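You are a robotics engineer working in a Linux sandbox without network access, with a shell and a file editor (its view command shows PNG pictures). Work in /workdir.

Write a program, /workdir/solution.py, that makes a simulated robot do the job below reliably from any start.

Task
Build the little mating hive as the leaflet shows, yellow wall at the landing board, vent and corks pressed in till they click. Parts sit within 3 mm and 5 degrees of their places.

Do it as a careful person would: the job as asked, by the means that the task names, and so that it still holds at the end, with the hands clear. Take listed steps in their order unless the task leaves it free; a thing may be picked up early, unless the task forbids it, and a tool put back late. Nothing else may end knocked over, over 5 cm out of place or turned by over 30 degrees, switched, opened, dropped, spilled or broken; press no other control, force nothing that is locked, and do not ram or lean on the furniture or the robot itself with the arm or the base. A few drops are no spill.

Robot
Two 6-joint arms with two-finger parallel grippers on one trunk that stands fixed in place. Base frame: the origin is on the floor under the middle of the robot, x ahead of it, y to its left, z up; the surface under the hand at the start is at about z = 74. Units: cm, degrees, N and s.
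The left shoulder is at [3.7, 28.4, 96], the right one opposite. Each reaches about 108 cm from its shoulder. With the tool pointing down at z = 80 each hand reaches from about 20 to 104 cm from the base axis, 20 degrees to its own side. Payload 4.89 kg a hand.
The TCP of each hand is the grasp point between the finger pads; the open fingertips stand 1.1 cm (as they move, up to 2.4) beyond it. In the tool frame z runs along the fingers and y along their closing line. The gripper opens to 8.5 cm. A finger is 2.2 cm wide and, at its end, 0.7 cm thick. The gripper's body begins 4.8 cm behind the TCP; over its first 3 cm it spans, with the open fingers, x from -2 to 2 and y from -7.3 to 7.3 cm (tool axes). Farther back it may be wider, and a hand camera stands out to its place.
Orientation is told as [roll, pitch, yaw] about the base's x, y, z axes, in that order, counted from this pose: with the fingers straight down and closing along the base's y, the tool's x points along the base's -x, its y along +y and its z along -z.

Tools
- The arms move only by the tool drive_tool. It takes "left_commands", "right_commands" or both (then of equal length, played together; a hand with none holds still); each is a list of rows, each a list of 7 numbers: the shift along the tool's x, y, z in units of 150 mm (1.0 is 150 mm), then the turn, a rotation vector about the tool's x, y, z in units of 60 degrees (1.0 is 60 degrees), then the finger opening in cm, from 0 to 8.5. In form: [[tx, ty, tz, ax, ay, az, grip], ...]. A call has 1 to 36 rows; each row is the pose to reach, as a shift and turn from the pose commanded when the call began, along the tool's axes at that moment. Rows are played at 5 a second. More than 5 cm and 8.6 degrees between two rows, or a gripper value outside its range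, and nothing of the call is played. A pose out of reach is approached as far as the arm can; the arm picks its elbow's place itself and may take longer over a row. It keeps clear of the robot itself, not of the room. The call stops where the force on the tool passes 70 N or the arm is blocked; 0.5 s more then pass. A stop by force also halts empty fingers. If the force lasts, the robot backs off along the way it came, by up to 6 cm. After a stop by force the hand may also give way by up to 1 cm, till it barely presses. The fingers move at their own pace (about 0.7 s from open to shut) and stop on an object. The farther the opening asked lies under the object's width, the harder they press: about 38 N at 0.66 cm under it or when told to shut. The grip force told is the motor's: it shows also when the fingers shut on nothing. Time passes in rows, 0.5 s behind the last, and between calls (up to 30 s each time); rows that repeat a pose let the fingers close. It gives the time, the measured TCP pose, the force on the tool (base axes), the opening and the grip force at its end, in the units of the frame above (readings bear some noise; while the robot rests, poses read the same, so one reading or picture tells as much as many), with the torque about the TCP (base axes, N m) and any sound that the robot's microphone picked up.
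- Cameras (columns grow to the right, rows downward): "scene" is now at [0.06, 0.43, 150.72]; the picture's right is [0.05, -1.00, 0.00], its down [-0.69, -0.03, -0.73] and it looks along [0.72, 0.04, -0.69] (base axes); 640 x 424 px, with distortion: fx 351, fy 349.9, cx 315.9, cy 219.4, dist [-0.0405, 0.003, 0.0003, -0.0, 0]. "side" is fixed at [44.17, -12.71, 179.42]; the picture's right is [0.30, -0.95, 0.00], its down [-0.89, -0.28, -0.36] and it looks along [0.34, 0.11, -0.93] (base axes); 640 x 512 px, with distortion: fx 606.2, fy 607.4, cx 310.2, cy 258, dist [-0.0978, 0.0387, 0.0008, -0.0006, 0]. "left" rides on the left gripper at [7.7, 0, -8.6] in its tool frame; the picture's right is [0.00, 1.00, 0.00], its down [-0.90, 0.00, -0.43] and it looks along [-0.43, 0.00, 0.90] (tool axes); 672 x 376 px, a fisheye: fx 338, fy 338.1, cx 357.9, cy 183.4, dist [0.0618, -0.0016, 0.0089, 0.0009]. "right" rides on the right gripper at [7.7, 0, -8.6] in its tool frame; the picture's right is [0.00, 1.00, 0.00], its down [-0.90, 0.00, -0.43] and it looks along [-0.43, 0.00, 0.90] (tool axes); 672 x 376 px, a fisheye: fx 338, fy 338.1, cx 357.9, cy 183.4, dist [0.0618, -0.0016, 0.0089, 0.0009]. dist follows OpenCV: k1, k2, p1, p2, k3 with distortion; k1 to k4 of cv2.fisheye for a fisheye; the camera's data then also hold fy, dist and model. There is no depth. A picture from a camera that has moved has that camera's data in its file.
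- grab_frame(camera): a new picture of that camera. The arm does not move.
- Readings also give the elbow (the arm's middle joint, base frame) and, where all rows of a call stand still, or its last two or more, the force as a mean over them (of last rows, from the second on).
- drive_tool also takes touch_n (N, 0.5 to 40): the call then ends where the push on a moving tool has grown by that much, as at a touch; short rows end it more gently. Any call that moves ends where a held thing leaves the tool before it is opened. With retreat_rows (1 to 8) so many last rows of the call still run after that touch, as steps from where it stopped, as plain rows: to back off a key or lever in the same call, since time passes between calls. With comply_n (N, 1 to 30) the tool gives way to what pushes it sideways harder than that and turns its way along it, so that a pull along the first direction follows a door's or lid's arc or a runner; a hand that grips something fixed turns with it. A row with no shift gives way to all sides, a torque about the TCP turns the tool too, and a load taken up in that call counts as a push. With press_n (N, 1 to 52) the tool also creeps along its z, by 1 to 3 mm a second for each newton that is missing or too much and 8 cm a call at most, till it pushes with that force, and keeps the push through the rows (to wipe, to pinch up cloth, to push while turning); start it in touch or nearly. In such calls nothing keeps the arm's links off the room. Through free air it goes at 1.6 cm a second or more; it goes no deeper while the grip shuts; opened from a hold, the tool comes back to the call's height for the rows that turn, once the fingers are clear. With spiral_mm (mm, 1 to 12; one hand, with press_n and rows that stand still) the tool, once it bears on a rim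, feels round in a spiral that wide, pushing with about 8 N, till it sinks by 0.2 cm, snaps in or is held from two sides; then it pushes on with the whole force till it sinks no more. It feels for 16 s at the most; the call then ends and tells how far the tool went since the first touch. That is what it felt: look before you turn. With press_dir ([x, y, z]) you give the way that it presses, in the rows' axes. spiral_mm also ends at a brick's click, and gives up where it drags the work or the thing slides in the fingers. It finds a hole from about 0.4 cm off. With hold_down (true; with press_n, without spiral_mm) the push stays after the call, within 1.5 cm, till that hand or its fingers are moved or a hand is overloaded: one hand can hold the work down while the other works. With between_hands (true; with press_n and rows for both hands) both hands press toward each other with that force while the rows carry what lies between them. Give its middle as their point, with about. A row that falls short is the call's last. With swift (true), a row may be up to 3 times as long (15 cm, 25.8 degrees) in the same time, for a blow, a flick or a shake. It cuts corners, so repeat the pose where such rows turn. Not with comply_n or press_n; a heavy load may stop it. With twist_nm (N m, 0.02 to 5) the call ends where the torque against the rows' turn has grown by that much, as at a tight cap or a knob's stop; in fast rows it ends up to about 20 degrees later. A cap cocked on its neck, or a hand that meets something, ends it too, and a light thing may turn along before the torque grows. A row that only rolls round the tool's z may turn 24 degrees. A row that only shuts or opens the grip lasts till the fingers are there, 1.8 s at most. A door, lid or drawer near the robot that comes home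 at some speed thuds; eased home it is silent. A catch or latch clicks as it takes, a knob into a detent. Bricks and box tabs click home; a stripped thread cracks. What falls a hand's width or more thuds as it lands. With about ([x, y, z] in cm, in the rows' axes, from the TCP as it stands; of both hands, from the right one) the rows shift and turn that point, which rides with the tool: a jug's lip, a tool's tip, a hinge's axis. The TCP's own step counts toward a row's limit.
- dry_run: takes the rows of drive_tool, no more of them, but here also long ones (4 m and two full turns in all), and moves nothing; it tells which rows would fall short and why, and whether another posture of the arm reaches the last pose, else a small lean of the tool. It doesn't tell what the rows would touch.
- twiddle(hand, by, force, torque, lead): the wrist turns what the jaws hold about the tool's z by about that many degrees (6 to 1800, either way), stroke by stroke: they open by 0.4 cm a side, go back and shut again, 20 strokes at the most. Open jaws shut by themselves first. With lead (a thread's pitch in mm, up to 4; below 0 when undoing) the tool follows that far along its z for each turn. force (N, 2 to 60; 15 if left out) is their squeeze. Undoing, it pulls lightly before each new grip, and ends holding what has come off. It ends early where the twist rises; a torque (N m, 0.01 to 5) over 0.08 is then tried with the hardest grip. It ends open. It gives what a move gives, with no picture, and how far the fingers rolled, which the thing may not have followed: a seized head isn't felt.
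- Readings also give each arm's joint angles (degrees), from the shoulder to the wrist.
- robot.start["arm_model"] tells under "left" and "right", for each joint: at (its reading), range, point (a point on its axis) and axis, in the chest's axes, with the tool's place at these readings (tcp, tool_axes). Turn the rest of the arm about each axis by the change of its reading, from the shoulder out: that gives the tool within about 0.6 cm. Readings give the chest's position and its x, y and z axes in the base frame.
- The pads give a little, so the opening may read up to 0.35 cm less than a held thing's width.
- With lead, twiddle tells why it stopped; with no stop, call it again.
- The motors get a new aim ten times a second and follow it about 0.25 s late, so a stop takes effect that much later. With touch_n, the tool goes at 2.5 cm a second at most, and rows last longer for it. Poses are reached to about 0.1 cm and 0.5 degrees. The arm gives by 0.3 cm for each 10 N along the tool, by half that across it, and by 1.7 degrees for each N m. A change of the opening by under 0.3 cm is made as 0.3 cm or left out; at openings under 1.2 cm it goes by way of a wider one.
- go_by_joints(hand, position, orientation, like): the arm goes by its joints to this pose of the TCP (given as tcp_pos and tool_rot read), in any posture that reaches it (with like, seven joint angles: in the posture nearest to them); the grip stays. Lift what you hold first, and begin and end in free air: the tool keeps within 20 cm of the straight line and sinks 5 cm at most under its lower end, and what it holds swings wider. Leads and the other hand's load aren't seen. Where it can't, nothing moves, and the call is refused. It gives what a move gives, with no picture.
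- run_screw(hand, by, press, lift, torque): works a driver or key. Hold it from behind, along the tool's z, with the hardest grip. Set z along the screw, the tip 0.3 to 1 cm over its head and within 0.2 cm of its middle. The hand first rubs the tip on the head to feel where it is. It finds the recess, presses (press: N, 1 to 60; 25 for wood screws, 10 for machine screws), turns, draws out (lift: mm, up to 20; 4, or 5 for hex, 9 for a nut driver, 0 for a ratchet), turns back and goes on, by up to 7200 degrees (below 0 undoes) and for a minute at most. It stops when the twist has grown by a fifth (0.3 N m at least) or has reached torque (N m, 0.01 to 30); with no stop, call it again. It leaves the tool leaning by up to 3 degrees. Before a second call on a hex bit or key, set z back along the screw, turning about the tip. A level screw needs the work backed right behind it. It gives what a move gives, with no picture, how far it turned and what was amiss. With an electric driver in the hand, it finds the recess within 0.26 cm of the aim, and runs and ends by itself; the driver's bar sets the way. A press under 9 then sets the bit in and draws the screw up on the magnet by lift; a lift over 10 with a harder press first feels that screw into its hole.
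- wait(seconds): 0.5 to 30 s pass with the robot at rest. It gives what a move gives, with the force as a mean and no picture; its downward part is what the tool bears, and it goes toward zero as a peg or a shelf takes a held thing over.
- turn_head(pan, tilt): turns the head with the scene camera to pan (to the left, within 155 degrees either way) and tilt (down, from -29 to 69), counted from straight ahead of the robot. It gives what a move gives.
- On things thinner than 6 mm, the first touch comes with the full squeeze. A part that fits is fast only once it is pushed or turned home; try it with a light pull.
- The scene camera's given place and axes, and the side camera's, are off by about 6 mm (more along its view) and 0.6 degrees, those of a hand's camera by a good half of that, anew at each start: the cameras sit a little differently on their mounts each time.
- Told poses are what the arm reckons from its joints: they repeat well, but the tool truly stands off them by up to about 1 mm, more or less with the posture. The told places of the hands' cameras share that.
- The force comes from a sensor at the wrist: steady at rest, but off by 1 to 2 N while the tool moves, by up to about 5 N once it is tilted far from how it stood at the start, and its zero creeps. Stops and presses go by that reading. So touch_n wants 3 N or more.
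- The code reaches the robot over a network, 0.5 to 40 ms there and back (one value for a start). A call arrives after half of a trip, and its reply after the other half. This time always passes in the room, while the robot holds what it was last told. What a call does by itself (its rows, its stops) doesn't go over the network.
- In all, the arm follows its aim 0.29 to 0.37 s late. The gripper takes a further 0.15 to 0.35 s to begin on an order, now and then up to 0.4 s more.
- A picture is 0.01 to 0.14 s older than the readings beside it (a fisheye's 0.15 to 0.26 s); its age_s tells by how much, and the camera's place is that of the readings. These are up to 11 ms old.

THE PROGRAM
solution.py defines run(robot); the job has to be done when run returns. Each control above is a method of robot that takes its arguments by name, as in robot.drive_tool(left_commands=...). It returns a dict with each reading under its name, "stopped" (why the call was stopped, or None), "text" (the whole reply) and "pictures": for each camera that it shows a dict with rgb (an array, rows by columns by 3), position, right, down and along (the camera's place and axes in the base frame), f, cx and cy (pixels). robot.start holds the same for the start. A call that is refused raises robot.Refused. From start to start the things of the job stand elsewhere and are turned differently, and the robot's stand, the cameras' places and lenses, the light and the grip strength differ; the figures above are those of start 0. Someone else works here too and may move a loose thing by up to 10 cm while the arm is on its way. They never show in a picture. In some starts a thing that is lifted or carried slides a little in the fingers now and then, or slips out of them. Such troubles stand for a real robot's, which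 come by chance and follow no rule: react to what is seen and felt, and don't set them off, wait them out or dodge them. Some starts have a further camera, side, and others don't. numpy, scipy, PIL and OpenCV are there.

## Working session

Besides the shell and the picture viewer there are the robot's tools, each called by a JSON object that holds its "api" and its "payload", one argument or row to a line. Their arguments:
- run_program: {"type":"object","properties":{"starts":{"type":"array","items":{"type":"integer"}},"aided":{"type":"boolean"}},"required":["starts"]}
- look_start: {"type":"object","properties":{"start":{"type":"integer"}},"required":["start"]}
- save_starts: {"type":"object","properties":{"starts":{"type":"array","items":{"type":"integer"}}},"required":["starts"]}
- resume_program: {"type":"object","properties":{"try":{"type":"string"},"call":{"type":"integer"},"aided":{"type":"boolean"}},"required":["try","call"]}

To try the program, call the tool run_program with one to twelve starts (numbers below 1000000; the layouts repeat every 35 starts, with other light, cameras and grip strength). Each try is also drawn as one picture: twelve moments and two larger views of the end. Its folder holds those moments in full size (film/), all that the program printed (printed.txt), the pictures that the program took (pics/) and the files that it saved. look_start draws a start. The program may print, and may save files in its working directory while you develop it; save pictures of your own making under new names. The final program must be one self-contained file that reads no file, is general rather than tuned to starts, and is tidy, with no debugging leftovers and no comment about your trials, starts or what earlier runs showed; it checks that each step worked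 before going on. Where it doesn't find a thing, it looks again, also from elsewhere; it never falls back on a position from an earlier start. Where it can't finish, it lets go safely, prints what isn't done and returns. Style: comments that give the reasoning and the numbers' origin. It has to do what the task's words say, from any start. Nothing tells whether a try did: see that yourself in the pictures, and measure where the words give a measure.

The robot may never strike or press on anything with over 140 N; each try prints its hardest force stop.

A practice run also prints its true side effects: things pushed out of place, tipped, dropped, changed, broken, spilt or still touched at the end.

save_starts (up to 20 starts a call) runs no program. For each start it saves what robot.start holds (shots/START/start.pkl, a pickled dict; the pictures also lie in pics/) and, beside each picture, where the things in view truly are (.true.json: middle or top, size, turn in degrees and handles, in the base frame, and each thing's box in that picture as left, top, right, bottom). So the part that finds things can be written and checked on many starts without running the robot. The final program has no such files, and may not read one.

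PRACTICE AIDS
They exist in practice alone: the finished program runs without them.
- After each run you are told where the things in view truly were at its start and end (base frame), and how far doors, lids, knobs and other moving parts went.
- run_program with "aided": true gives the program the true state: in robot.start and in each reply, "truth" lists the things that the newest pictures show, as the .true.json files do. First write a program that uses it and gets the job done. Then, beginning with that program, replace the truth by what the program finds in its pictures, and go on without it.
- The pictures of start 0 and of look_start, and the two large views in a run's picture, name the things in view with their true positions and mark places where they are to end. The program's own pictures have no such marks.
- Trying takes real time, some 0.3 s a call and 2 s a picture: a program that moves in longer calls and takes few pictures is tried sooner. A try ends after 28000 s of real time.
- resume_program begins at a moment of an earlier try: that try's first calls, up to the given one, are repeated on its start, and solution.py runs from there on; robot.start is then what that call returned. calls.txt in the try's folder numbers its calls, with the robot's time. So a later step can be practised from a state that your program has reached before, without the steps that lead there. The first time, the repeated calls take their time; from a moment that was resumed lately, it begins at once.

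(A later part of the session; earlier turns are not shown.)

```bash
cd /workdir && cat src/00_head.py src/10_geometry.py src/20_parts.py
```

```text
"""Builds the mating hive of the leaflet with two arms and their hand cameras.

Units are cm, degrees and N.  A pose is a 4 x 4 matrix.
"""
import copy
import functools
import itertools
import re

import cv2
import numpy as np
from scipy.linalg import block_diag
from scipy.spatial import KDTree
from scipy.spatial.transform import Rotation

TABLE = 74.0                                # height of the table top, as the task gives it


# ---------------------------------------------------------------- geometry

def frame(x=0., y=0., z=0., yaw=0., pitch=0., roll=0.):
    pose = np.eye(4)
    if yaw or pitch or roll:
        pose[:3, :3] = Rotation.from_euler('xyz', [roll, pitch, yaw], degrees=True).as_matrix()
    pose[:3, 3] = x, y, z
    return pose


def screw(motion):
    """The pose that a shift and a rotation vector (six numbers) stand for."""
    pose = np.eye(4)
    pose[:3, :3] = Rotation.from_rotvec(np.array(motion[3:], float), degrees=True).as_matrix()
    pose[:3, 3] = motion[:3]
    return pose


def between(first, second):
    """The shift and rotation vector that lead from one pose to another, in the first one's axes."""
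    step = inverse(first) @ second
    return np.r_[step[:3, 3], Rotation.from_matrix(step[:3, :3]).as_rotvec(degrees=True)]


def inverse(pose):
    return np.linalg.inv(pose)


def carry(pose, points):
    return np.asarray(points, float) @ pose[:3, :3].T + pose[:3, 3]


def shifted(pose, shift):
    pose = pose.copy()
    pose[..., :3, 3] += shift
    return pose


def raised(pose, height):
    return shifted(pose, [0, 0, height])


def heading(pose):
    return np.degrees(np.arctan2(pose[..., 1, 0], pose[..., 0, 0]))


def wrap(angle):
    return (angle + 180) % 360 - 180


def norm(vectors):
    return np.linalg.norm(vectors, axis=-1)


def unit(vectors):
    return vectors / np.maximum(norm(vectors), 1e-9)[..., None]


def dot(first, second):
    return np.sum(first * second, axis=-1)


def box(x0, x1, y0, y1, z0, z1):
    return [[min(x0, x1), min(y0, y1), z0], [max(x0, x1), max(y0, y1), z1]]


def mirrored(x0, x1, y0, y1, z0, z1, xs=(1, -1), ys=(1, -1)):
    return [box(a * x0, a * x1, b * y0, b * y1, z0, z1) for a in xs for b in ys]


def slab(half_x, half_y, z0, z1):
    return box(-half_x, half_x, -half_y, half_y, z0, z1)


def solids(pose, boxes):
    """Boxes of one body as rows of 15 numbers: middle, half sizes and axes, in the pose's parent frame."""
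    boxes = np.asarray(boxes, float).reshape(-1, 2, 3)
    return np.hstack([carry(pose, boxes.mean(1)), (boxes[:, 1] - boxes[:, 0]) / 2,
                      np.tile(pose[:3, :3].T.ravel(), (len(boxes), 1))])


def joined(groups):
    return np.vstack([np.zeros((0, 15)), *groups])


def clearance(first, second, enough=3.0):
    """The least room between two sets of solids (separating axes; below 0 where they overlap)."""
    def spans(rows):
        return np.einsum('ni,nij->nj', rows[:, 3:6], abs(rows[:, 6:].reshape(-1, 3, 3)))

    apart = abs(first[:, None, :3] - second[None, :, :3]) - spans(first)[:, None] - spans(second)[None]
    i, j = np.nonzero(apart.max(2) < enough)
    if not len(i):
        return enough
    a, b = first[i], second[j]
    axes_a, axes_b = a[:, 6:].reshape(-1, 3, 3), b[:, 6:].reshape(-1, 3, 3)
    crossed = np.cross(axes_a[:, :, None], axes_b[:, None]).reshape(-1, 9, 3)
    axes = np.concatenate([axes_a, axes_b, unit(crossed) * (norm(crossed) > 1e-3)[..., None]], 1)
    room = (abs(dot(axes, (a[:, :3] - b[:, :3])[:, None]))
            - dot(abs(axes @ axes_a.transpose(0, 2, 1)), a[:, None, 3:6])
            - dot(abs(axes @ axes_b.transpose(0, 2, 1)), b[:, None, 3:6]))
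    room[norm(axes) < 0.5] = -np.inf
    return min(enough, room.max(1).min())


def depths(eye, ways, rows):
    """How far one gets from the eye along each way (unit vectors) before meeting one of the solids."""
    nearest = np.full(len(ways), 1e4)
    middles = rows[:, :3] - eye
    # Only the ways that meet a solid's bounding ball need the exact test.
    tangents = dot(middles, middles) - dot(rows[:, 3:6], rows[:, 3:6])
    way, row = np.nonzero(ways @ middles.T > np.where(tangents > 0, np.sqrt(abs(tangents)), -np.inf))
    axes = rows[:, 6:].reshape(-1, 3, 3)
    middle, half = np.einsum('nij,nj->ni', axes, middles)[row], rows[row, 3:6]
    speed = np.einsum('nij,nj->ni', axes[row], ways[way]) + 1e-9
    one, other = (middle - half) / speed, (middle + half) / speed
    enter, leave = np.minimum(one, other).max(1), np.maximum(one, other).min(1)
    met = (enter < leave) & (leave > 0)
    np.minimum.at(nearest, way[met], enter[met])
    return nearest


def hidden(eye, points, rows):
    """Which points lie behind one of the solids, seen from the eye."""
    return depths(eye, unit(points - eye), rows) < norm(points - eye)


# ---------------------------------------------------------------- the parts
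# All sizes were measured in the hand cameras' pictures.  A part's frame has its origin under
# the middle of its foot, x along its length and z up.  The floor's frame is the hive's: the
# landing board lies at -y and the feeder's rib at +x.

DECK, RIM, POST_TOP = 1.6, 11.2, 13.8       # tops of the floor plate, the walls and the posts
FRAME_NOTCHES, EXCLUDER_NOTCH = (-8.2, -5.0, -1.8, 1.4), 3.8
ENTRANCE = -3.4                             # x of the entrance, the gate and the vent's hole


class Shape:
    """Boxes and upright discs (x, y, radius, bottom, top), with round holes (x, y, radius, top).

    The edges are sampled once: each sample has a place, a direction and the normals of the two
    faces that meet in it.
    """

    def __init__(self, boxes=(), discs=(), holes=(), rounded=False, spacing=0.3):
        self.boxes = np.array(list(boxes) + [box(x - r, x + r, y - r, y + r, z0, z1) for x, y, r, z0, z1 in discs])
        cores = [box(x - 0.7 * r, x + 0.7 * r, y - 0.7 * r, y + 0.7 * r, z0, z1) for x, y, r, z0, z1 in discs]
        self.opaque = np.array(list(boxes) + cores)
        self.discs, self.holes, self.round = discs, holes, not boxes
        self.low, self.high = self.boxes[:, 0].min(0), self.boxes[:, 1].max(0)
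        samples = []
        for corners, way, ends in itertools.product(np.array(boxes, float), range(2 if rounded else 3),
                                                    itertools.product((0, 1), (0, 1))):
            axes = np.eye(3)[[way, (way + 1) % 3, (way + 2) % 3]]
            start = dot(axes, corners[[0, *ends]]) @ axes
            length = (corners[1] - corners[0])[way]
            for along in np.linspace(0, length, 2 * max(1, int(length / spacing)) + 1)[1::2]:
                samples.append([start + along * axes[0], axes[0], axes[1] * (2 * ends[0] - 1), axes[2] * (2 * ends[1] - 1)])
        rings = [(x, y, r, z, 1, up) for x, y, r, z0, z1 in discs for z, up in ((z0, -1), (z1, 1))]
        for x, y, r, z, outward, up in rings + [(*hole, -1, 1) for hole in holes]:
            for angle in np.linspace(0, 2 * np.pi, 48, endpoint=False):
                spoke = np.array([np.cos(angle), np.sin(angle), 0])
                samples.append([[x, y, z] + r * spoke, [-spoke[1], spoke[0], 0], outward * spoke, [0, 0, up]])
        samples = np.array(samples, float)
        place, _, one, other = samples.transpose(1, 0, 2)
        # Where a neighbouring box carries a face on, there is no edge to see.
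        self.edges = samples[~np.any([self.contains(place + 0.06 * side)
                                      for side in (one - other, other - one, one + other)], 0)]

    def contains(self, points):
        points = points[..., None, :]
        inside = ((points >= self.opaque[:, 0]) & (points <= self.opaque[:, 1])).all(-1).any(-1)
        for x, y, r, z0, z1 in self.discs:
            inside |= (norm(points[..., 0, :2] - [x, y]) < r) & (points[..., 0, 2] >= z0) & (points[..., 0, 2] <= z1)
        for x, y, r, _ in self.holes:
            inside &= norm(points[..., 0, :2] - [x, y]) > r
        return inside

    def plus(self, other, pose):
        """This shape with another one built in, which stands square to it."""
        both = copy.copy(self)
        both.boxes = np.vstack([self.boxes, np.sort(carry(pose, other.boxes), 1)])
        both.opaque = np.vstack([self.opaque, np.sort(carry(pose, other.opaque), 1)])
        edges = other.edges @ pose[:3, :3].T
        edges[:, 0] += pose[:3, 3]
        both.edges = np.vstack([self.edges, edges])
        return both


def long_wall(front):
    """A long wall with notches for the frames and the excluder; the front one has entrance and rails."""
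    cuts = [x + side * 0.91 for x in FRAME_NOTCHES for side in (-1, 1)] + [EXCLUDER_NOTCH - 0.36, EXCLUDER_NOTCH + 0.36]
    teeth = [box(x0, x1, -0.5, 0.5, 8.7, 9.6) for x0, x1 in np.reshape([-9.85, *cuts, 9.85], (-1, 2))]
    if not front:
        return teeth + [slab(9.85, 0.5, 0, 8.7)]
    return teeth + [slab(9.85, 0.5, 1.3, 8.7), box(-9.85, -5.3, -0.5, 0.5, 0, 1.3), box(-1.4, 9.85, -0.5, 0.5, 0, 1.3),
                    box(-6.5, -5.6, -1.3, -0.5, 0, 4.0), box(-1.2, -0.3, -1.3, -0.5, 0, 4.0)]


SHAPES = {
    'floor': Shape([slab(11.6, 6.8, 0.4, DECK), box(-7.6, 0.8, -9.8, -6.8, 0.4, DECK), box(4.4, 4.83, -4, 4, DECK, 2.4),
                    *mirrored(9.95, 11.6, 5.15, 6.8, DECK, POST_TOP), *mirrored(9.35, 9.95, 6.25, 6.8, DECK, POST_TOP),
                    *mirrored(11.05, 11.6, 4.55, 5.15, DECK, POST_TOP), *mirrored(9.35, 9.95, 4.55, 5.15, DECK, POST_TOP)],
                   holes=[(ENTRANCE, 0, 1.52, DECK)]),
    'vent': Shape(discs=[(0, 0, 1.45, 0, 0.6), (0, 0, 2.0, 0.6, 0.9), (0, 0, 0.8, 0.9, 2.0)]),
    'end wall': Shape([slab(5.05, 0.5, 0, 9.6)]),
    'yellow wall': Shape(long_wall(True)),
    'white wall': Shape(long_wall(False)),
    'gate': Shape([slab(2.7, 0.2, 0, 5.6)], spacing=0.15),
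    'feeder': Shape([*mirrored(-4.4, 4.4, 2.15, 2.4, 0, 8.8, xs=(1,)), *mirrored(4.15, 4.4, -2.15, 2.15, 0, 8.8, ys=(1,)),
                     slab(4.15, 0.5, 0.3, 9.4)], rounded=True),
    'excluder': Shape([slab(5.1, 0.3, 0, 8.6), slab(6.2, 0.3, 8.6, 9.5)]),
    'frame': Shape([slab(6.2, 0.85, 7.5, 8.4), *mirrored(4.2, 4.9, -0.8, 0.8, 0, 7.5, ys=(1,)), slab(4.2, 0.2, 0, 7.5)]),
    'crown board': Shape([slab(9.25, 6.2, 0, 0.7), *mirrored(9.25, 11.0, -4.45, 4.45, 0, 0.7, ys=(1,)), slab(0.8, 4.5, 0.7, 2.2)],
                         holes=[(-5, 0, 1.2, 0.7), (5, 0, 1.2, 0.7)]),
    'cork': Shape(discs=[(0, 0, 1.15, 0, 0.6), (0, 0, 1.5, 0.6, 2.0)]),
    'roof': Shape([slab(12.45, 7.65, 0, 3.8), slab(4.0, 0.85, 3.8, 5.8)]),
}

# The racks that hold the parts which cannot stand alone; a rack's bottom is the table.
RACKS = {
    'end wall': [slab(4.5, 1.6, -0.5, 2.0)], 'gate': [slab(3.7, 1.5, -0.4, 1.6)],
    'yellow wall': [slab(9.3, 1.6, -0.5, 2.0)], 'white wall': [slab(9.3, 1.6, -0.5, 2.0)],
    'excluder': [*mirrored(5.3, 6.6, -2.0, 2.0, -0.7, 8.6, ys=(1,)), slab(5.3, 2.0, -0.7, -0.1)],
    'frame': [*mirrored(5.3, 6.6, -1.8, 1.8, -1.8, 7.5, ys=(1,)), slab(5.3, 1.8, -1.8, -1.0)],
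}

# The leaflet's steps from 2 on: each part with its place in the hive.
STEPS = [('vent', frame(ENTRANCE, 0, DECK - 0.6)),
         ('end wall', frame(10.5, 0, DECK, 90)), ('end wall', frame(-10.5, 0, DECK, 90)),
         ('white wall', frame(0, 5.7, DECK)), ('yellow wall', frame(0, -5.7, DECK)),
         ('gate', frame(ENTRANCE, -6.45, DECK)), ('feeder', frame(7.4, 0, DECK, 90)),
         ('excluder', frame(EXCLUDER_NOTCH, 0, RIM - 9.5, 90)),
         *[('frame', frame(x, 0, RIM - 8.4, 90)) for x in FRAME_NOTCHES],
         ('crown board', frame(0, 0, RIM)), ('cork', frame(5, 0, RIM + 0.1)), ('cork', frame(-5, 0, RIM + 0.1)),
         ('roof', frame(0, 0, POST_TOP - 3.0))]

# The heights of a part's foot at which it may catch on its way down: post tops, rim, rails, notches, rib, holes.
ENTRIES = {
    'vent': (DECK,), 'end wall': (POST_TOP,), 'white wall': (POST_TOP,), 'yellow wall': (POST_TOP,),
    'gate': (DECK + 4.0,), 'feeder': (POST_TOP, RIM, 2.4), 'excluder': (RIM, RIM - 8.6), 'frame': (RIM, RIM - 7.5),
    'crown board': (POST_TOP,), 'cork': (RIM + 0.7,), 'roof': (POST_TOP,),
}


class Part:
    """A part and where it is.  While an arm holds it, its pose is the one in that arm's tool frame."""

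    def __init__(self, name, pose, shape=None, arm=None):
        self.name, self.pose, self.arm = name, pose, arm
        self.shape = shape or SHAPES[name]
        self.support = self.hits = 0.0      # the share and the number of its edge samples that the last fit found
        self.home = pose                    # where it stood before it was last taken
        self.grip, self.clicked = None, False

    def seen_from(self, view):
        return view.tool @ self.pose if self.arm else self.pose

    def solids(self):
        return solids(self.pose, self.shape.boxes)
```

```bash
cd /workdir && cat src/30_arm.py src/40_vision.py
```

```text
# ---------------------------------------------------------------- arm and hand

DOWN = np.diag([-1., 1., -1., 1.])          # the tool's axes with roll, pitch and yaw at zero
EYE = np.array([7.7, 0., -8.6])             # the hand camera in the tool frame
SHOULDER = np.array([6., 42., 96.])         # where the left arm's first two axes cross (arm_model)
WRIST_TO_TCP, WRIST_LINK, WRIST_OFFSET = 24.2, 10.0, 12.7      # from arm_model
STRETCH = 81.4                              # upper arm and forearm make 81.7; the elbow keeps a bend
TWIST = 168.0                               # the last joint ends at 175


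def tool(x, y, z, yaw=0., tilt=0.):
    """A tool pose.  A positive tilt points the fingers away from the camera's side."""
    return frame(x, y, z, yaw, -tilt) @ DOWN


def fingertip(gap):
    """How far the tips stand beyond the TCP: they swing on 5.9 cm links, from 2.4 shut to 1.1 open."""
    return np.sqrt(5.9 ** 2 - (gap / 2 - 0.5) ** 2) - 3.47


def finger_boxes(gap):
    """Pads, finger backs and links in the tool frame, measured in pictures of the other hand."""
    inner, tip = gap / 2, fingertip(gap)
    both = dict(xs=(1,), ys=(1, -1))
    return (mirrored(-1.1, 1.1, inner, inner + 0.65, tip - 3.75, tip, **both)
            + mirrored(-0.8, 0.8, inner + 0.65, inner + 1.25, tip - 3.75, tip - 0.65, **both)
            + mirrored(-1.35, 1.35, inner + 0.1, inner + 3.0, tip - 5.5, tip - 3.5, **both))


def hand_boxes(gap):
    """The whole hand: fingers, linkage, palm, body, the plug on one side and the camera on the other."""
    return finger_boxes(gap) + [
        *mirrored(-1.9, 1.9, gap / 2, 6.0 + 0.15 * gap, -8.0, fingertip(gap) - 5.2, xs=(1,)),
        slab(2.0, 6.0 + 0.15 * gap, -10.0, -4.8), slab(3.8, 4.2, -24.0, -9.5),
        box(-5.6, -3.0, -2.0, 2.0, -12.0, -7.9), box(6.2, 9.9, -4.5, 4.5, -12.5, -8.0)]


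def posture(side, poses):
    """Inverse kinematics as far as planning needs it, for one pose or many.

    Gives the distance that upper arm and forearm span, the last joint's angle, the middle of
    the wrist and the horizontal axis that the shoulder, elbow and first wrist joint share.
    """
    sign = 1 if side == 'left' else -1
    along = poses[..., :3, 2]
    wrist = poses[..., :3, 3] - WRIST_TO_TCP * along
    out = wrist - SHOULDER * [1, sign, 1]
    azimuth = np.arctan2(out[..., 1], out[..., 0]) + sign * np.arcsin(
        WRIST_OFFSET / np.maximum(norm(out[..., :2]), WRIST_OFFSET))
    axis = np.stack([-np.sin(azimuth), np.cos(azimuth), 0 * azimuth], -1)
    link = unit(np.cross(along, axis))
    stretch = norm(out - WRIST_LINK * link + sign * WRIST_OFFSET * axis)
    back = -poses[..., :3, 0]
    twist = np.degrees(np.arctan2(dot(back, np.cross(link, along)), dot(back, link)))
    return stretch, twist, wrist - WRIST_LINK * link, sign * axis


def spare_reach(side, poses):
    """By how many cm the arm could reach farther; below 0 where a pose is out of its range."""
    stretch, twist, _, _ = posture(side, poses)
    return np.minimum(STRETCH - stretch, TWIST - abs(twist))


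def arm_solids(side, pose, gap):
    """The hand and the wrist's housings (12 cm thick), which come low when the tool tilts outward."""
    _, _, wrist, axis = posture(side, pose)
    housing = frame(*wrist, yaw=np.degrees(np.arctan2(axis[1], axis[0])))
    return joined([solids(pose, hand_boxes(gap)), solids(housing, [box(-6, 18, -6, 6, -6, 6)])])


def blend(first, second, turn, count):
    """Poses along a straight line, turning about the vertical by the given angle on the way."""
    start, end = Rotation.from_matrix(first[:3, :3]), Rotation.from_matrix(second[:3, :3])
    rest = (start.inv() * Rotation.from_euler('z', -turn, degrees=True) * end).as_rotvec()
    share = np.linspace(0, 1, count + 1)[1:, None]
    poses = np.tile(np.eye(4), (count, 1, 1))
    poses[:, :3, :3] = (Rotation.from_euler('z', share * turn, degrees=True) * start
                        * Rotation.from_rotvec(share * rest)).as_matrix()
    poses[:, :3, 3] = first[:3, 3] + share * (second[:3, 3] - first[:3, 3])
    return poses


def line(side, first, second, step=4.5):
    """Rows from one pose to another, turning the way round that the last joint allows."""
    def bearing(pose):
        _, twist, _, axis = posture(side, pose)
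        forward = np.degrees(np.arctan2(axis[1], axis[0])) - (90 if side == 'left' else -90)
        return wrap(forward) + twist

    swing = (second @ inverse(first))[:3, :3]
    turn = np.degrees(np.arctan2(swing[1, 0] - swing[0, 1], swing[0, 0] + swing[1, 1]))
    turn += 360 * round((bearing(second) - bearing(first) - turn) / 360)
    lean = norm(between(frame(yaw=turn) @ first, second)[3:])
    count = max(norm(second[:3, 3] - first[:3, 3]) / step, np.hypot(turn, 1.5 * lean) / 7.5)
    return list(blend(first, second, turn, int(count) + 1))


class Trouble(Exception):
    """A step did not go as it should."""


class Arm:
    """One arm: keeps the pose it was told to take, as the rows of a call count from there."""

    def __init__(self, robot, side):
        self.robot, self.side = robot, side
        self.holding = 0.0                  # the width of what the fingers hold
        self.heard = set()
        self.note(robot.start)
        self.aim = self.pose
        self.opening = min(8.5, self.gap)
        self.mount = np.zeros(6)            # how the camera sits off its told place
        self.cast = None                    # the table's hue in this camera

    def note(self, reply):
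        roll, pitch, yaw = reply[self.side + '_tool_rot']
        self.pose = frame(*reply[self.side + '_tcp_pos'], yaw, pitch, roll) @ DOWN
        self.force = np.array(reply.get(self.side + '_mean force', reply[self.side + '_contact_force']), float)
        self.torque = np.array(reply[self.side + '_wrist_torque'], float)
        self.gap = reply[self.side + '_finger_gap']
        self.stopped = reply['stopped']
        self.heard.update(re.findall(r'\w+', ' '.join(re.findall(r'heard: (.*)', reply['text']))))

    def play(self, poses, opening=None, **options):
        """Runs through the poses.  True if nothing stopped the arm on the way."""
        if opening is not None:
            self.opening = float(np.clip(opening, 0, 8.5))
        while poses:
            rows = []
            for pose in poses[:36]:
                rows.append(between(self.aim, pose))
                if norm(rows[-1][3:]) > 130:                    # a rotation vector wraps at 180
                    break
            commands = [[*map(float, row[:3] / 15), *map(float, row[3:] / 60), self.opening] for row in rows]
            try:
                self.note(self.robot.drive_tool(**{self.side + '_commands': commands}, **options))
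            except self.robot.Refused as refusal:
                raise Trouble('a move of the %s arm was refused: %s' % (self.side, refusal)) from refusal
            ended = self.stopped or 'press_n' in options
            self.aim, poses = (self.pose, []) if ended else (poses[len(rows) - 1], poses[len(rows):])
            if self.holding and (self.gap < self.holding - 0.35 or 'left the tool' in (self.stopped or '')):
                self.holding = 0.0
                raise Trouble('the part slipped out of the %s hand' % self.side)
        return not self.stopped

    def move(self, pose, opening=None, step=4.5, rest=1, **options):
        return self.play(line(self.side, self.aim, pose, step) + [pose] * rest, opening, **options)

    def recount(self):
        """In free air the arm stands within 0.1 cm and 0.5 degrees of its aim.  If not, a stop or a press has shifted the aim."""
        error = between(self.aim, self.pose)
        lost = norm(error[:3]) > 0.13 or norm(error[3:]) > 0.6
        if lost:
            self.aim = self.pose
        return lost

    def sweep(self, poses, opening=None):
        """A move through free air, which nothing should stop.  It ends at rest, so that a picture can follow."""
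        goal = poses[-1]
        for _ in range(3):
            if not self.play(poses + [goal] * 4, opening):
                break
            self.recount()
            if norm(between(goal, self.aim)[:3]) < 0.7:
                return
            poses = line(self.side, self.aim, goal, 2.0)
        raise Trouble('the %s arm did not arrive: %s' % (self.side, self.stopped))

    def rise(self, height):
        self.sweep(line(self.side, self.aim, raised(self.aim, height), 2.0))

    def line_up(self, pose):
        """A short, exact move in free air."""
        for _ in range(2):
            if not self.move(pose, step=2.0, rest=2) or not self.recount():
                break

    def grasp(self, width):
        """Shuts the fingers.  True if they stop at that width; the pads give by up to 0.35 cm."""
        self.play([self.aim], 0)
        self.holding = self.gap if -0.4 < self.gap - width < 0.25 else 0.0
        return self.holding > 0

    def release(self, opening):
        self.holding = 0.0
        self.play([self.aim], opening)


# ---------------------------------------------------------------- pictures

class View:
    """One picture of a hand's fisheye camera, with the tool's pose at that moment."""

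    def __init__(self, arm, picture):
        self.arm, self.tool, self.gap, self.picture = arm, arm.pose, arm.gap, picture
        self.image = cv2.GaussianBlur(picture['rgb'].astype(np.float32), (0, 0), 0.6)
        self.told = frame(*picture['position'])
        axes = np.stack([picture['right'], picture['down'], picture['along']], 1)
        self.told[:3, :3] = Rotation.from_matrix(axes).as_matrix()

    def camera(self):
        return self.told @ screw(self.arm.mount)

    def pixels(self, points):
        """Projects points that are given in the camera's frame."""
        lens = self.picture
        radius = np.maximum(norm(points[..., :2]), 1e-9)
        angle = np.arctan2(radius, points[..., 2])
        scale = angle * np.polyval([*lens['dist'][::-1], 1], angle ** 2) / radius
        return points[..., :2] * scale[..., None] * [lens['f'], lens['fy']] + [lens['cx'], lens['cy']]

    def project(self, points):
        return self.pixels(carry(inverse(self.camera()), points))

    def inside(self, pixels, margin=6):
        return ((pixels > margin) & (pixels < np.array(self.image.shape[1::-1]) - 1 - margin)).all(-1)

    def hand(self):
        return solids(self.tool, hand_boxes(self.gap)[:-1])

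    def depth_map(self, rows):
        """For each pixel, the distance to the nearest of the solids, their outlines widened by a few pixels."""
        lens, (height, width) = self.picture, self.image.shape[:2]
        pixels = np.stack(np.meshgrid(np.arange(1, width, 3), np.arange(1, height, 3)), -1)
        flat = (pixels - [lens['cx'], lens['cy']]) / [lens['f'], lens['fy']]
        angle = norm(flat)
        for _ in range(5):
            angle = norm(flat) / np.polyval([*lens['dist'][::-1], 1], angle ** 2)
        rays = np.dstack([unit(flat) * np.sin(angle)[..., None], np.cos(angle)]).reshape(-1, 3)
        found = depths(self.camera()[:3, 3], rays @ self.camera()[:3, :3].T, rows).reshape(angle.shape)
        return cv2.resize(cv2.erode(found.astype(np.float32), np.ones((3, 3))), (width, height), interpolation=cv2.INTER_NEAREST)


def sample(image, pixels, method=cv2.INTER_LINEAR):
    return cv2.remap(image, pixels.astype(np.float32), None, method)


def visible_edges(view, part, others):
    """The edge samples of a part that the view shows, each with a weight."""
    pose, eye = part.seen_from(view), view.camera()[:3, 3]
    place, along, one, other = part.shape.edges.transpose(1, 0, 2)
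    to_eye = unit(carry(inverse(pose), eye) - place)
    facing = np.stack([dot(to_eye, one), dot(to_eye, other)])
    points = carry(pose, place)
    index = np.nonzero((facing.max(0) > 0.1) & (abs(dot(to_eye, along)) < 0.93) & view.inside(view.project(points)))[0]
    outside = carry(pose, place + 0.07 * (one + other))
    index = index[~hidden(eye, outside[index], joined([solids(pose, part.shape.opaque), others]))]
    # An outline shows better than a crease between two faces of one colour.
    return part.shape.edges[index], np.where(facing.min(0)[index] < 0, 1.0, 0.5)


def measure_edges(view, pose, edges, reach):
    """Looks across each edge sample for the nearest clear change of colour, up to reach pixels away.

    Gives the offsets found, their contrasts, the samples' places in the camera's frame and by how
    many pixels an offset changes for each cm that such a place moves.
    """
    relative = inverse(view.camera()) @ pose
    place = carry(relative, edges[:, 0] - 0.015 * (edges[:, 2] + edges[:, 3]))     # the edges are a little rounded
    along = edges[:, 1] @ relative[:3, :3].T
    across = unit(np.cross(place, along))
    pixel = view.pixels(place)
    tangent = unit(view.pixels(place + 0.01 * along) - pixel)
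    normal = tangent[:, ::-1] * [1, -1]
    slope = across * dot(view.pixels(place + 0.01 * across) - pixel, normal)[:, None] / 0.01
    steps = np.arange(-reach - 1, reach + 1.01, 0.5)
    track = pixel[:, None] + steps[:, None] * normal[:, None]
    profile = sum(sample(view.image, track + k * tangent[:, None], cv2.INTER_CUBIC) for k in (-1.5, 0, 1.5)) / 3
    change = np.sqrt(np.mean((profile[:, 2:] - profile[:, :-2]) ** 2, 2))
    before, here, after = change[:, :-2], change[:, 1:-1], change[:, 2:]
    peaks = np.where((here > before) & (here >= after), here, 0)
    best = (np.arange(len(pixel)), (peaks * np.exp(-(steps[2:-2] / reach) ** 2)).argmax(1))
    offset = steps[2:-2][best[1]] + np.clip(
        0.25 * (before - after)[best] / np.minimum((before - 2 * here + after)[best], -1e-6), -0.25, 0.25)
    return offset, peaks[best], place, slope


def doubt(*sizes, about=np.eye(4)):
    """How far off a pose may be: three shifts and three turns, along the axes of a frame within the part."""
    axes, lever = about[:3, :3], np.radians(np.cross(about[:3, 3], about[:3, :3].T).T)
    return np.block([[axes, lever], [0 * axes, axes]]) * sizes


STANDING = doubt(0.7, 0.7, 0.05, 0.05, 0.05, 5.0)
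EXACT = doubt(*[0.005] * 6)
MOUNT_DOUBT = doubt(0.3, 0.3, 0.3, 0.25, 0.25, 0.25)        # a camera on its mount, as the task gives it


def fit(views, doubts, scenery, arms=(), reaches=(6, 4, 2.5, 1.5), means=None):
    """Moves parts until their edges lie on the pictures' edges: robust least squares, coarse to fine.

    doubts maps each part to how far off its present pose (or the one in means) may be.  scenery(view, part)
    gives the solids that may hide it.  The camera mounts of the given arms are fitted along with the parts.
    """
    parts = list(doubts)
    starts = means or [part.pose for part in parts]
    spreads = block_diag(*doubts.values(), *[MOUNT_DOUBT] * len(arms))
    prior = inverse(spreads @ spreads.T)
    sights = []
    for view, (slot, part) in itertools.product(views, enumerate(parts)):
        if part.arm in (None, view.arm):
            edges, weights = visible_edges(view, part, scenery(view, part))
            if len(edges):
                sights.append((view, slot, edges, weights))
    if not sights:
        for part in parts:
            part.support = part.hits = 0.0
        return
    for reach in reaches:
        terms = []
        for view, slot, edges, weights in sights:
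            pose = parts[slot].seen_from(view)
            offset, contrast, place, slope = measure_edges(view, pose, edges, reach)
            own = slope @ (inverse(view.camera()) @ pose)[:3, :3]
            rows, columns = np.hstack([own, np.radians(np.cross(edges[:, 0], own))]), np.arange(6) + 6 * slot
            if view.arm in arms:
                rows = np.hstack([rows, -slope, -np.radians(np.cross(place, slope))])
                columns = np.r_[columns, np.arange(6) + 6 * (len(parts) + arms.index(view.arm))]
            terms.append((rows, columns, offset, weights * np.clip((contrast - 2) / 12, 0, 1)))
        moved = np.concatenate([between(start, part.pose) for start, part in zip(starts, parts)] + [arm.mount for arm in arms])
        step = np.zeros(len(prior))
        for _ in range(6):
            normal, pull = prior.copy(), -prior @ moved
            for rows, columns, offset, weight in terms:
                weighted = rows.T * weight / (1 + ((offset - rows @ step[columns]) / (0.3 * reach)) ** 2)
                normal[np.ix_(columns, columns)] += weighted @ rows
                pull[columns] += weighted @ offset
            step = np.linalg.solve(normal, pull)
        for part, motion in zip(parts, step.reshape(-1, 6)):
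            part.pose = part.pose @ screw(motion)
        for arm, motion in zip(arms, step.reshape(-1, 6)[len(parts):]):
            arm.mount = arm.mount + motion
    found, expected = np.zeros((2, len(parts)))
    for (_, slot, _, weights), (rows, columns, offset, weight) in zip(sights, terms):
        found[slot] += weight @ np.exp(-(offset - rows @ step[columns]) ** 2)
        expected[slot] += weights.sum()
    for part, hits, total in zip(parts, found, expected):
        part.support, part.hits = hits / (total + 10), hits             # a handful of samples proves nothing
```

```bash
cd /workdir && cat src/50_finding.py src/60_bench.py
```

```text
# ---------------------------------------------------------------- finding things

def pads(arm, gap):
    """The open pads as a part: those of their edges that stand out clearly in the arm's own camera."""
    inner, tip = gap / 2 - 0.045, fingertip(gap) + 0.055
    shape = Shape(mirrored(-1.1, 1.1, inner, inner + 0.69, tip - 3.85, tip, xs=(1,)), spacing=0.15)
    (x, y, z), way = shape.edges[:, 0].T, abs(shape.edges[:, 1]).argmax(1)
    inside = abs(y) < inner + 0.1
    shape.edges = shape.edges[(way == 2) & (z < tip - 0.45) & ((x < 0) == inside)
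                              | (way == 0) & (abs(x) < 0.6) & (z > tip - 0.1) & inside
                              | (way == 1) & (x > 0) & (z < tip - 1) & ~inside]
    return Part('pads', np.eye(4), shape, arm)


def slants(image, blur):
    """The direction of the colour change at each pixel as cosine and sine of twice its angle.

    Their length levels off at 1 for clear edges, so that no single strong edge outweighs the rest.
    """
    across, down = (cv2.Sobel(image, cv2.CV_32F, *order, scale=1 / 8) for order in ((1, 0), (0, 1)))
    parts = cv2.GaussianBlur(np.dstack([dot(across, across) - dot(down, down), 2 * dot(across, down)]), (0, 0), blur)
    return parts / (norm(parts) + 100)[..., None]


def contrasts(view, directions, poses, edges):
    """For each pose of a body, at how many of its edge samples the colour changes right across the edge."""
    relative = inverse(view.camera()) @ poses
    place = edges[:, 0] @ relative[:, :3, :3].transpose(0, 2, 1) + relative[:, None, :3, 3]
    pixel = view.pixels(place)
    tangent = unit(view.pixels(place + 0.01 * edges[:, 1] @ relative[:, :3, :3].transpose(0, 2, 1)) - pixel)
    seen = sample(directions, pixel)
    return -np.sum(seen[..., 0] * (tangent[..., 0] ** 2 - tangent[..., 1] ** 2) + seen[..., 1] * 2 * tangent.prod(-1), 1)


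def locate(views, part, spread, scenery):
    """Like fit, for one part that may be farther off than its edges lie apart: tries many poses first."""
    motions = np.random.default_rng(0).uniform(-1, 1, (4000, 6)) @ spread.T
    poses = np.tile(np.eye(4), (len(motions), 1, 1))
    poses[:, :3, :3], poses[:, :3, 3] = Rotation.from_rotvec(motions[:, 3:], degrees=True).as_matrix(), motions[:, :3]
    scores = np.zeros(len(poses))
    for view in views:
        edges, _ = visible_edges(view, part, scenery(view, part))
        if len(edges):
            stride = 1 + len(edges) * len(views) // 200
            scores += stride * contrasts(view, slants(view.image, 1.5), part.seen_from(view) @ poses, edges[::stride])
    start, results = part.pose, []
    for pose in [np.eye(4), *poses[np.argsort(-scores)[:4]]]:
        part.pose = start @ pose
        fit(views, {part: spread}, scenery, means=[start])
        results.append((part.support, part.hits, part.pose))
    part.support, part.hits, part.pose = max(results, key=lambda result: result[0] * result[1])


def find_mount(arm, views):
    """Finds how the camera sits on its mount from where its own fingers show.

    The fingers stand still in all pictures, so the mean picture shows them against a blur.
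    """
    fingers, steps = pads(arm, views[0].gap), np.arange(-1.1, 1.11, 0.1)
    shifts = np.array(list(itertools.product(steps, repeat=3)))
    poses = shifted(np.tile(views[0].tool, (len(shifts), 1, 1)), -shifts @ views[0].told[:3, :3].T)
    arm.mount = np.zeros(6)
    scores = contrasts(views[0], slants(np.mean([view.image for view in views], 0), 1.0), poses, fingers.shape.edges)
    # A pad has several parallel edges, so the fit starts from a number of good shifts that lie apart.
    results = []
    for _ in range(10):
        start = shifts[scores.argmax()]
        scores[norm(shifts - start) < 0.25] = -np.inf
        arm.mount = np.r_[start, 0, 0, 0]
        fit(views, {fingers: EXACT}, lambda view, part: joined([]), [arm], reaches=(3, 2, 1.5, 1.5))
        results.append((fingers.support, arm.mount))
    fingers.support, arm.mount = max(results, key=lambda result: result[0])
    return fingers


# Ranges of log(red / green) and log(green / blue), both counted from the table's, and of brightness.
COLOURS = {
    'table': ((-0.08, 0.2), (-0.1, 0.2), (40, 145)), 'pale': ((-0.5, -0.07), (-0.5, 0.1), (110, 255)),
    'yellow': ((-0.45, 0.05), (0.18, 2.0), (90, 255)), 'green': ((-1.3, -0.5), (-0.25, 0.4), (30, 255)),
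    'blue': ((-1.2, -0.35), (-1.2, -0.5), (30, 255)),
}
PAINT = {'yellow wall': 'yellow', 'excluder': 'green', 'vent': 'blue'}      # all other parts are pale on top
CELL = 0.3                                  # a chart's cell


def hues(image):
    return -np.diff(np.log(image + 8), axis=-1)


def find_cast(views):
    """The table's hue in a camera: it is the brown that fills most of a picture from above."""
    pixels = np.vstack([view.image[::4, ::4].reshape(-1, 3) for view in views])
    brown = ((hues(pixels) > 0.15) & (hues(pixels) < 0.7)).all(1) & (pixels.mean(1) < 140)
    return np.median(hues(pixels[brown]), 0)


def likeness(image, colour, cast):
    """1 where a pixel has the colour, fading to 0 just outside its ranges."""
    values = *np.moveaxis(hues(image) - cast, -1, 0), image.mean(-1)
    beyond = [np.maximum(low - value, value - high) / soft
              for value, (low, high), soft in zip(values, COLOURS[colour], (0.06, 0.15, 30))]
    return np.clip(1 - np.max(beyond, 0), 0, 1)


class Chart:
    """What some views show on level planes.  What truly lies in a plane shows alike in all of them."""

    def __init__(self, views, low, high, covers):
        self.views = views
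        self.cells = np.stack(np.meshgrid(*(np.arange(a, b, CELL) for a, b in zip(low, high))), -1)
        self.depth_maps = [view.depth_map(covers(view)) for view in views]
        self.layers = {}

    def projections(self, height):
        """Each view's picture laid onto the plane, with a weight that prefers near, steep views."""
        points = np.dstack([self.cells, np.full(self.cells.shape[:2], height)])
        for view, depth_map in zip(self.views, self.depth_maps):
            pixels, sight = view.project(points), view.camera()[:3, 3] - points
            clear = view.inside(pixels) & (sample(depth_map, pixels, cv2.INTER_NEAREST) > norm(sight) - 0.4)
            weight = clear * np.clip(unit(sight)[..., 2] * 25 / norm(sight), 0, 1) ** 2
            yield view, sample(cv2.GaussianBlur(view.image, (0, 0), 0.8), pixels), weight.astype(np.float32)

    def layer(self, height, colour):
        """Edge directions (two channels) and the colour's likeness in one plane."""
        key = round(height, 1), colour
        if key not in self.layers:
            total, weights = 0, 0.02
            for view, image, weight in self.projections(height):
                total = total + np.dstack([slants(image, 0.6), likeness(image, colour, view.arm.cast)]) * weight[..., None]
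                weights = weights + weight
            self.layers[key] = np.ascontiguousarray(np.moveaxis(total, -1, 0) / weights, np.float32)
        return self.layers[key]

    def candidates(self, shape, colour, rest):
        """Scores and poses at which a shape's upper faces fit, best first.  rest is its pose at x = y = yaw = 0."""
        place = carry(rest, shape.edges[:, 0])
        along, one, other = (shape.edges[:, k] @ rest[:3, :3].T for k in (1, 2, 3))
        upper = np.nonzero((np.maximum(one[:, 2], other[:, 2]) > 0.9)
                           & ~hidden(np.array([0, 0, 1e3]), place + 0.07 * (one + other), solids(rest, shape.opaque)))[0]
        upper = upper[np.unique(np.linspace(0, len(upper) - 1, 70).astype(int))]
        place, along, outward = place[upper], along[upper], (one + other)[upper]
        radius = norm(place[:, :2]).max()
        border = int((radius + 2) / CELL) + 2
        layers = {z: np.pad(self.layer(z, tint), ((0, 0), (border, border), (border, border)))
                  for z, tint in [(z, colour) for z in np.unique(place[:, 2].round(1))] + [(TABLE, 'table')]}
        rows, columns = self.cells.shape[:2]

        def window(point, channel):
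            column, row = np.round(point[:2] / CELL).astype(int) + border
            return layers[point[2].round(1)][channel, row:row + rows, column:column + columns]

        # Much looks like a small part; the true one has the table round it.
        ring = [carry(frame(z=TABLE, yaw=angle), [radius + 1.5, 0, 0]) for angle in range(0, 360, 20)]
        apart = 0.3 + 0.7 * np.mean([window(point, 2) for point in ring], 0) if radius < 4 else 1
        found = []
        # Neighbouring yaws move the part's far end by two cells; a round part needs one yaw.
        yaws = 1 if shape.round and rest[2, 2] > 0.9 else max(72, int(np.pi * radius / CELL))
        for yaw in np.linspace(0, 360, yaws, endpoint=False):
            turn = frame(yaw=yaw)
            edge, tint = np.zeros((2, rows, columns), np.float32)
            for point, way, out in zip(carry(turn, place), carry(turn, along), carry(turn, outward)):
                cv2.scaleAdd(window(point, 0), way[1] ** 2 - way[0] ** 2, edge, edge)
                cv2.scaleAdd(window(point, 1), -2 * way[0] * way[1], edge, edge)
                tint += window(point - out * [0.25, 0.25, 0], 2)
            score = apart * edge * tint / len(place) ** 2
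            peaks = np.argwhere((score == cv2.dilate(score, np.ones((5, 5)))) & (score > 0.4 * score.max()) & (score > 0.03))
            found += [(score[row, column], *self.cells[row, column], yaw) for row, column in peaks]
        tried = []
        for score, x, y, yaw in sorted(found, reverse=True)[:3000]:
            if all(np.hypot(x - a, y - b) > 1.5 or abs(wrap(yaw - c)) > 25 for a, b, c in tried):
                tried.append((x, y, yaw))
                yield score, frame(x, y, 0, yaw) @ rest


# ---------------------------------------------------------------- what stands on the table

# The leaflet's parts, those first that are hardest to mistake for another.
BILL = ['roof', 'floor', 'crown board', 'feeder', 'yellow wall', 'excluder', *['frame'] * 4, 'white wall',
        'end wall', 'end wall', 'gate', 'vent', 'cork', 'cork']
AREA = (45, -70), (112, 85)                 # the part of the room that the hands can work in


def rest_pose(name):
    return frame(z=TABLE - (RACKS[name][0][0][2] if name in RACKS else 0))


def resting_poses(name):
    """The ways in which a part may come to rest on the bare table."""
    return [frame(z=TABLE)]


class Bench:
    """The parts, their racks and whatever else is in the way."""

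    def __init__(self):
        self.parts, self.racks = [], {}
        self.foreign = joined([])
        self.margins = np.full((1, 1), np.inf)      # how far each cell of the area lies inside the table's edge

    def named(self, *names):
        return [part for part in self.parts if part.name in names]

    def nearest(self, name, pose):
        return min(self.named(name), key=lambda part: norm(part.pose[:3, 3] - pose[:3, 3]), default=None)

    def standing(self, but=(), core=False):
        """The solids of the racks and of the parts that no hand holds."""
        return joined([solids(part.pose, part.shape.opaque if core else part.shape.boxes)
                       for part in self.parts if not part.arm and part not in but] + list(self.racks.values()))

    def obstacles(self, but=()):
        top = solids(np.eye(4), [[[*AREA[0], TABLE - 5], [*AREA[1], TABLE]]])
        return joined([self.standing(but), self.foreign, top])

    def covers(self, view, but=()):
        return joined([view.hand()] + [solids(part.seen_from(view), part.shape.opaque)
                                       for part in self.parts if part.arm is view.arm and part not in but])

    def scenery(self, view, part):
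        """What may hide a part in a view."""
        if part.name == 'pads':
            return joined([])
        return joined([self.covers(view, [part]), self.standing([part], core=True)])

    def chart(self, views, area=AREA, but=()):
        return Chart(views, *area, lambda view: joined([self.covers(view), self.standing(but, core=True)]))

    def find(self, name, shape, chart, rest, but=()):
        """The best place for such a part that no known part takes, or None if nothing looks like it."""
        taken = self.standing(but, core=True)

        def scenery(view, part):
            rack = solids(part.pose, RACKS[name] if rest[2, 2] > 0.9 and rest[2, 3] > TABLE else [])
            return joined([self.covers(view), taken, rack])

        vacant = (found for found in chart.candidates(shape, PAINT.get(name, 'pale'), rest)
                  if self.room(found[1][:2, 3]) > 1 and clearance(solids(found[1], shape.opaque), taken) > -0.3)
        merits = {}
        for score, pose in itertools.islice(vacant, 16):
            part = Part(name, pose, shape)
            fit(chart.views, {part: STANDING}, scenery)
            LOG.append('%d/%d/%d'%(100*score,100*part.support,part.hits))
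            # Half of a long wall's upper edges are those of its notches, which show little contrast.
            if score * part.support > (0.1 if name in ('yellow wall', 'white wall') else 0.22):
                merits[part] = score * part.support * part.hits ** 0.5
        best = max(merits, key=merits.get, default=None)
        if best:
            locate(chart.views, best, STANDING, scenery)
        return best if best and best.support > 0.4 else None

    def missing(self):
        return [name for index, name in enumerate(BILL) if BILL[:index].count(name) >= len(self.named(name))]

    def take_stock(self, views, fingers):
        """Finds the parts that are still missing, and fits all parts and the cameras' mounts together.

        Large parts come first: they tell the mounts' turn and what is hidden, which sharpens the chart for the rest.
        """
        for wanted in (BILL[:4], BILL[:13], BILL):
            chart = self.chart(views)
            for name in filter(wanted.__contains__, self.missing()):
                LOG.append('\n'+name)
                part = self.find(name, SHAPES[name], chart, rest_pose(name))
                if part:
                    self.parts.append(part)
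                    if name in RACKS:
                        self.racks[part] = solids(part.pose, RACKS[name])
            doubts = {**{part: STANDING for part in self.parts}, **{part: EXACT for part in fingers}}
            fit(views, doubts, self.scenery, [part.arm for part in fingers], reaches=(5, 3, 2, 1.5, 1.5))
            for part in self.parts:
                part.pose = part.home = frame(*part.pose[:2, 3], yaw=heading(part.pose)) @ rest_pose(part.name)
            self.map_table(self.chart(views))

    def map_table(self, chart):
        """Maps the table, and what stands on it that is no known part."""
        votes, sights = 0, 0
        for view, image, weight in chart.projections(TABLE):
            votes, sights = votes + weight * likeness(image, 'table', view.arm.cast), sights + weight
        seen, share = sights > 0.02, votes / (sights + 1e-6)
        # The table is the convex outline of the largest patch that the views agree on and of the parts.
        agreed = cv2.morphologyEx(np.uint8(seen & (share > 0.6)), cv2.MORPH_OPEN, np.ones((5, 5)))
        patch = max(cv2.findContours(agreed, cv2.RETR_EXTERNAL, cv2.CHAIN_APPROX_SIMPLE)[0], key=cv2.contourArea)[:, 0]
        outline = np.vstack([patch, *[(part.pose[:2, 3] - AREA[0]) / CELL for part in self.parts]])
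        table = cv2.fillConvexPoly(np.zeros_like(agreed), cv2.convexHull(outline.astype(np.int32)), 1)
        self.margins = cv2.distanceTransform(table, cv2.DIST_L2, 5) * CELL
        strange = cv2.morphologyEx(np.uint8(seen & (share < 0.15) & (self.margins > 1.5)), cv2.MORPH_OPEN, np.ones((5, 5)))
        # Each foreign thing counts as twice as tall as it is wide, up to the leaflets' 28 cm, in strips 3 cm wide.
        count, labels, stats, _ = cv2.connectedComponentsWithStats(strange)
        blocks = []
        for label, row in itertools.product(range(1, count), range(0, len(labels), 10)):
            cells = chart.cells[row:row + 10][labels[row:row + 10] == label]
            height = min(28, 2 * CELL * np.sqrt(stats[label, cv2.CC_STAT_AREA]))
            if len(cells):
                blocks.append([[*cells.min(0), TABLE], [*cells.max(0), TABLE + height]])
        self.foreign = solids(np.eye(4), blocks)

    def room(self, points):
        """How far points lie inside the table's edge."""
        cell = np.clip((np.asarray(points)[..., :2] - AREA[0]) / CELL, 0, np.array(self.margins.shape[::-1]) - 1).astype(int)
        return self.margins[cell[..., 1], cell[..., 0]]
```

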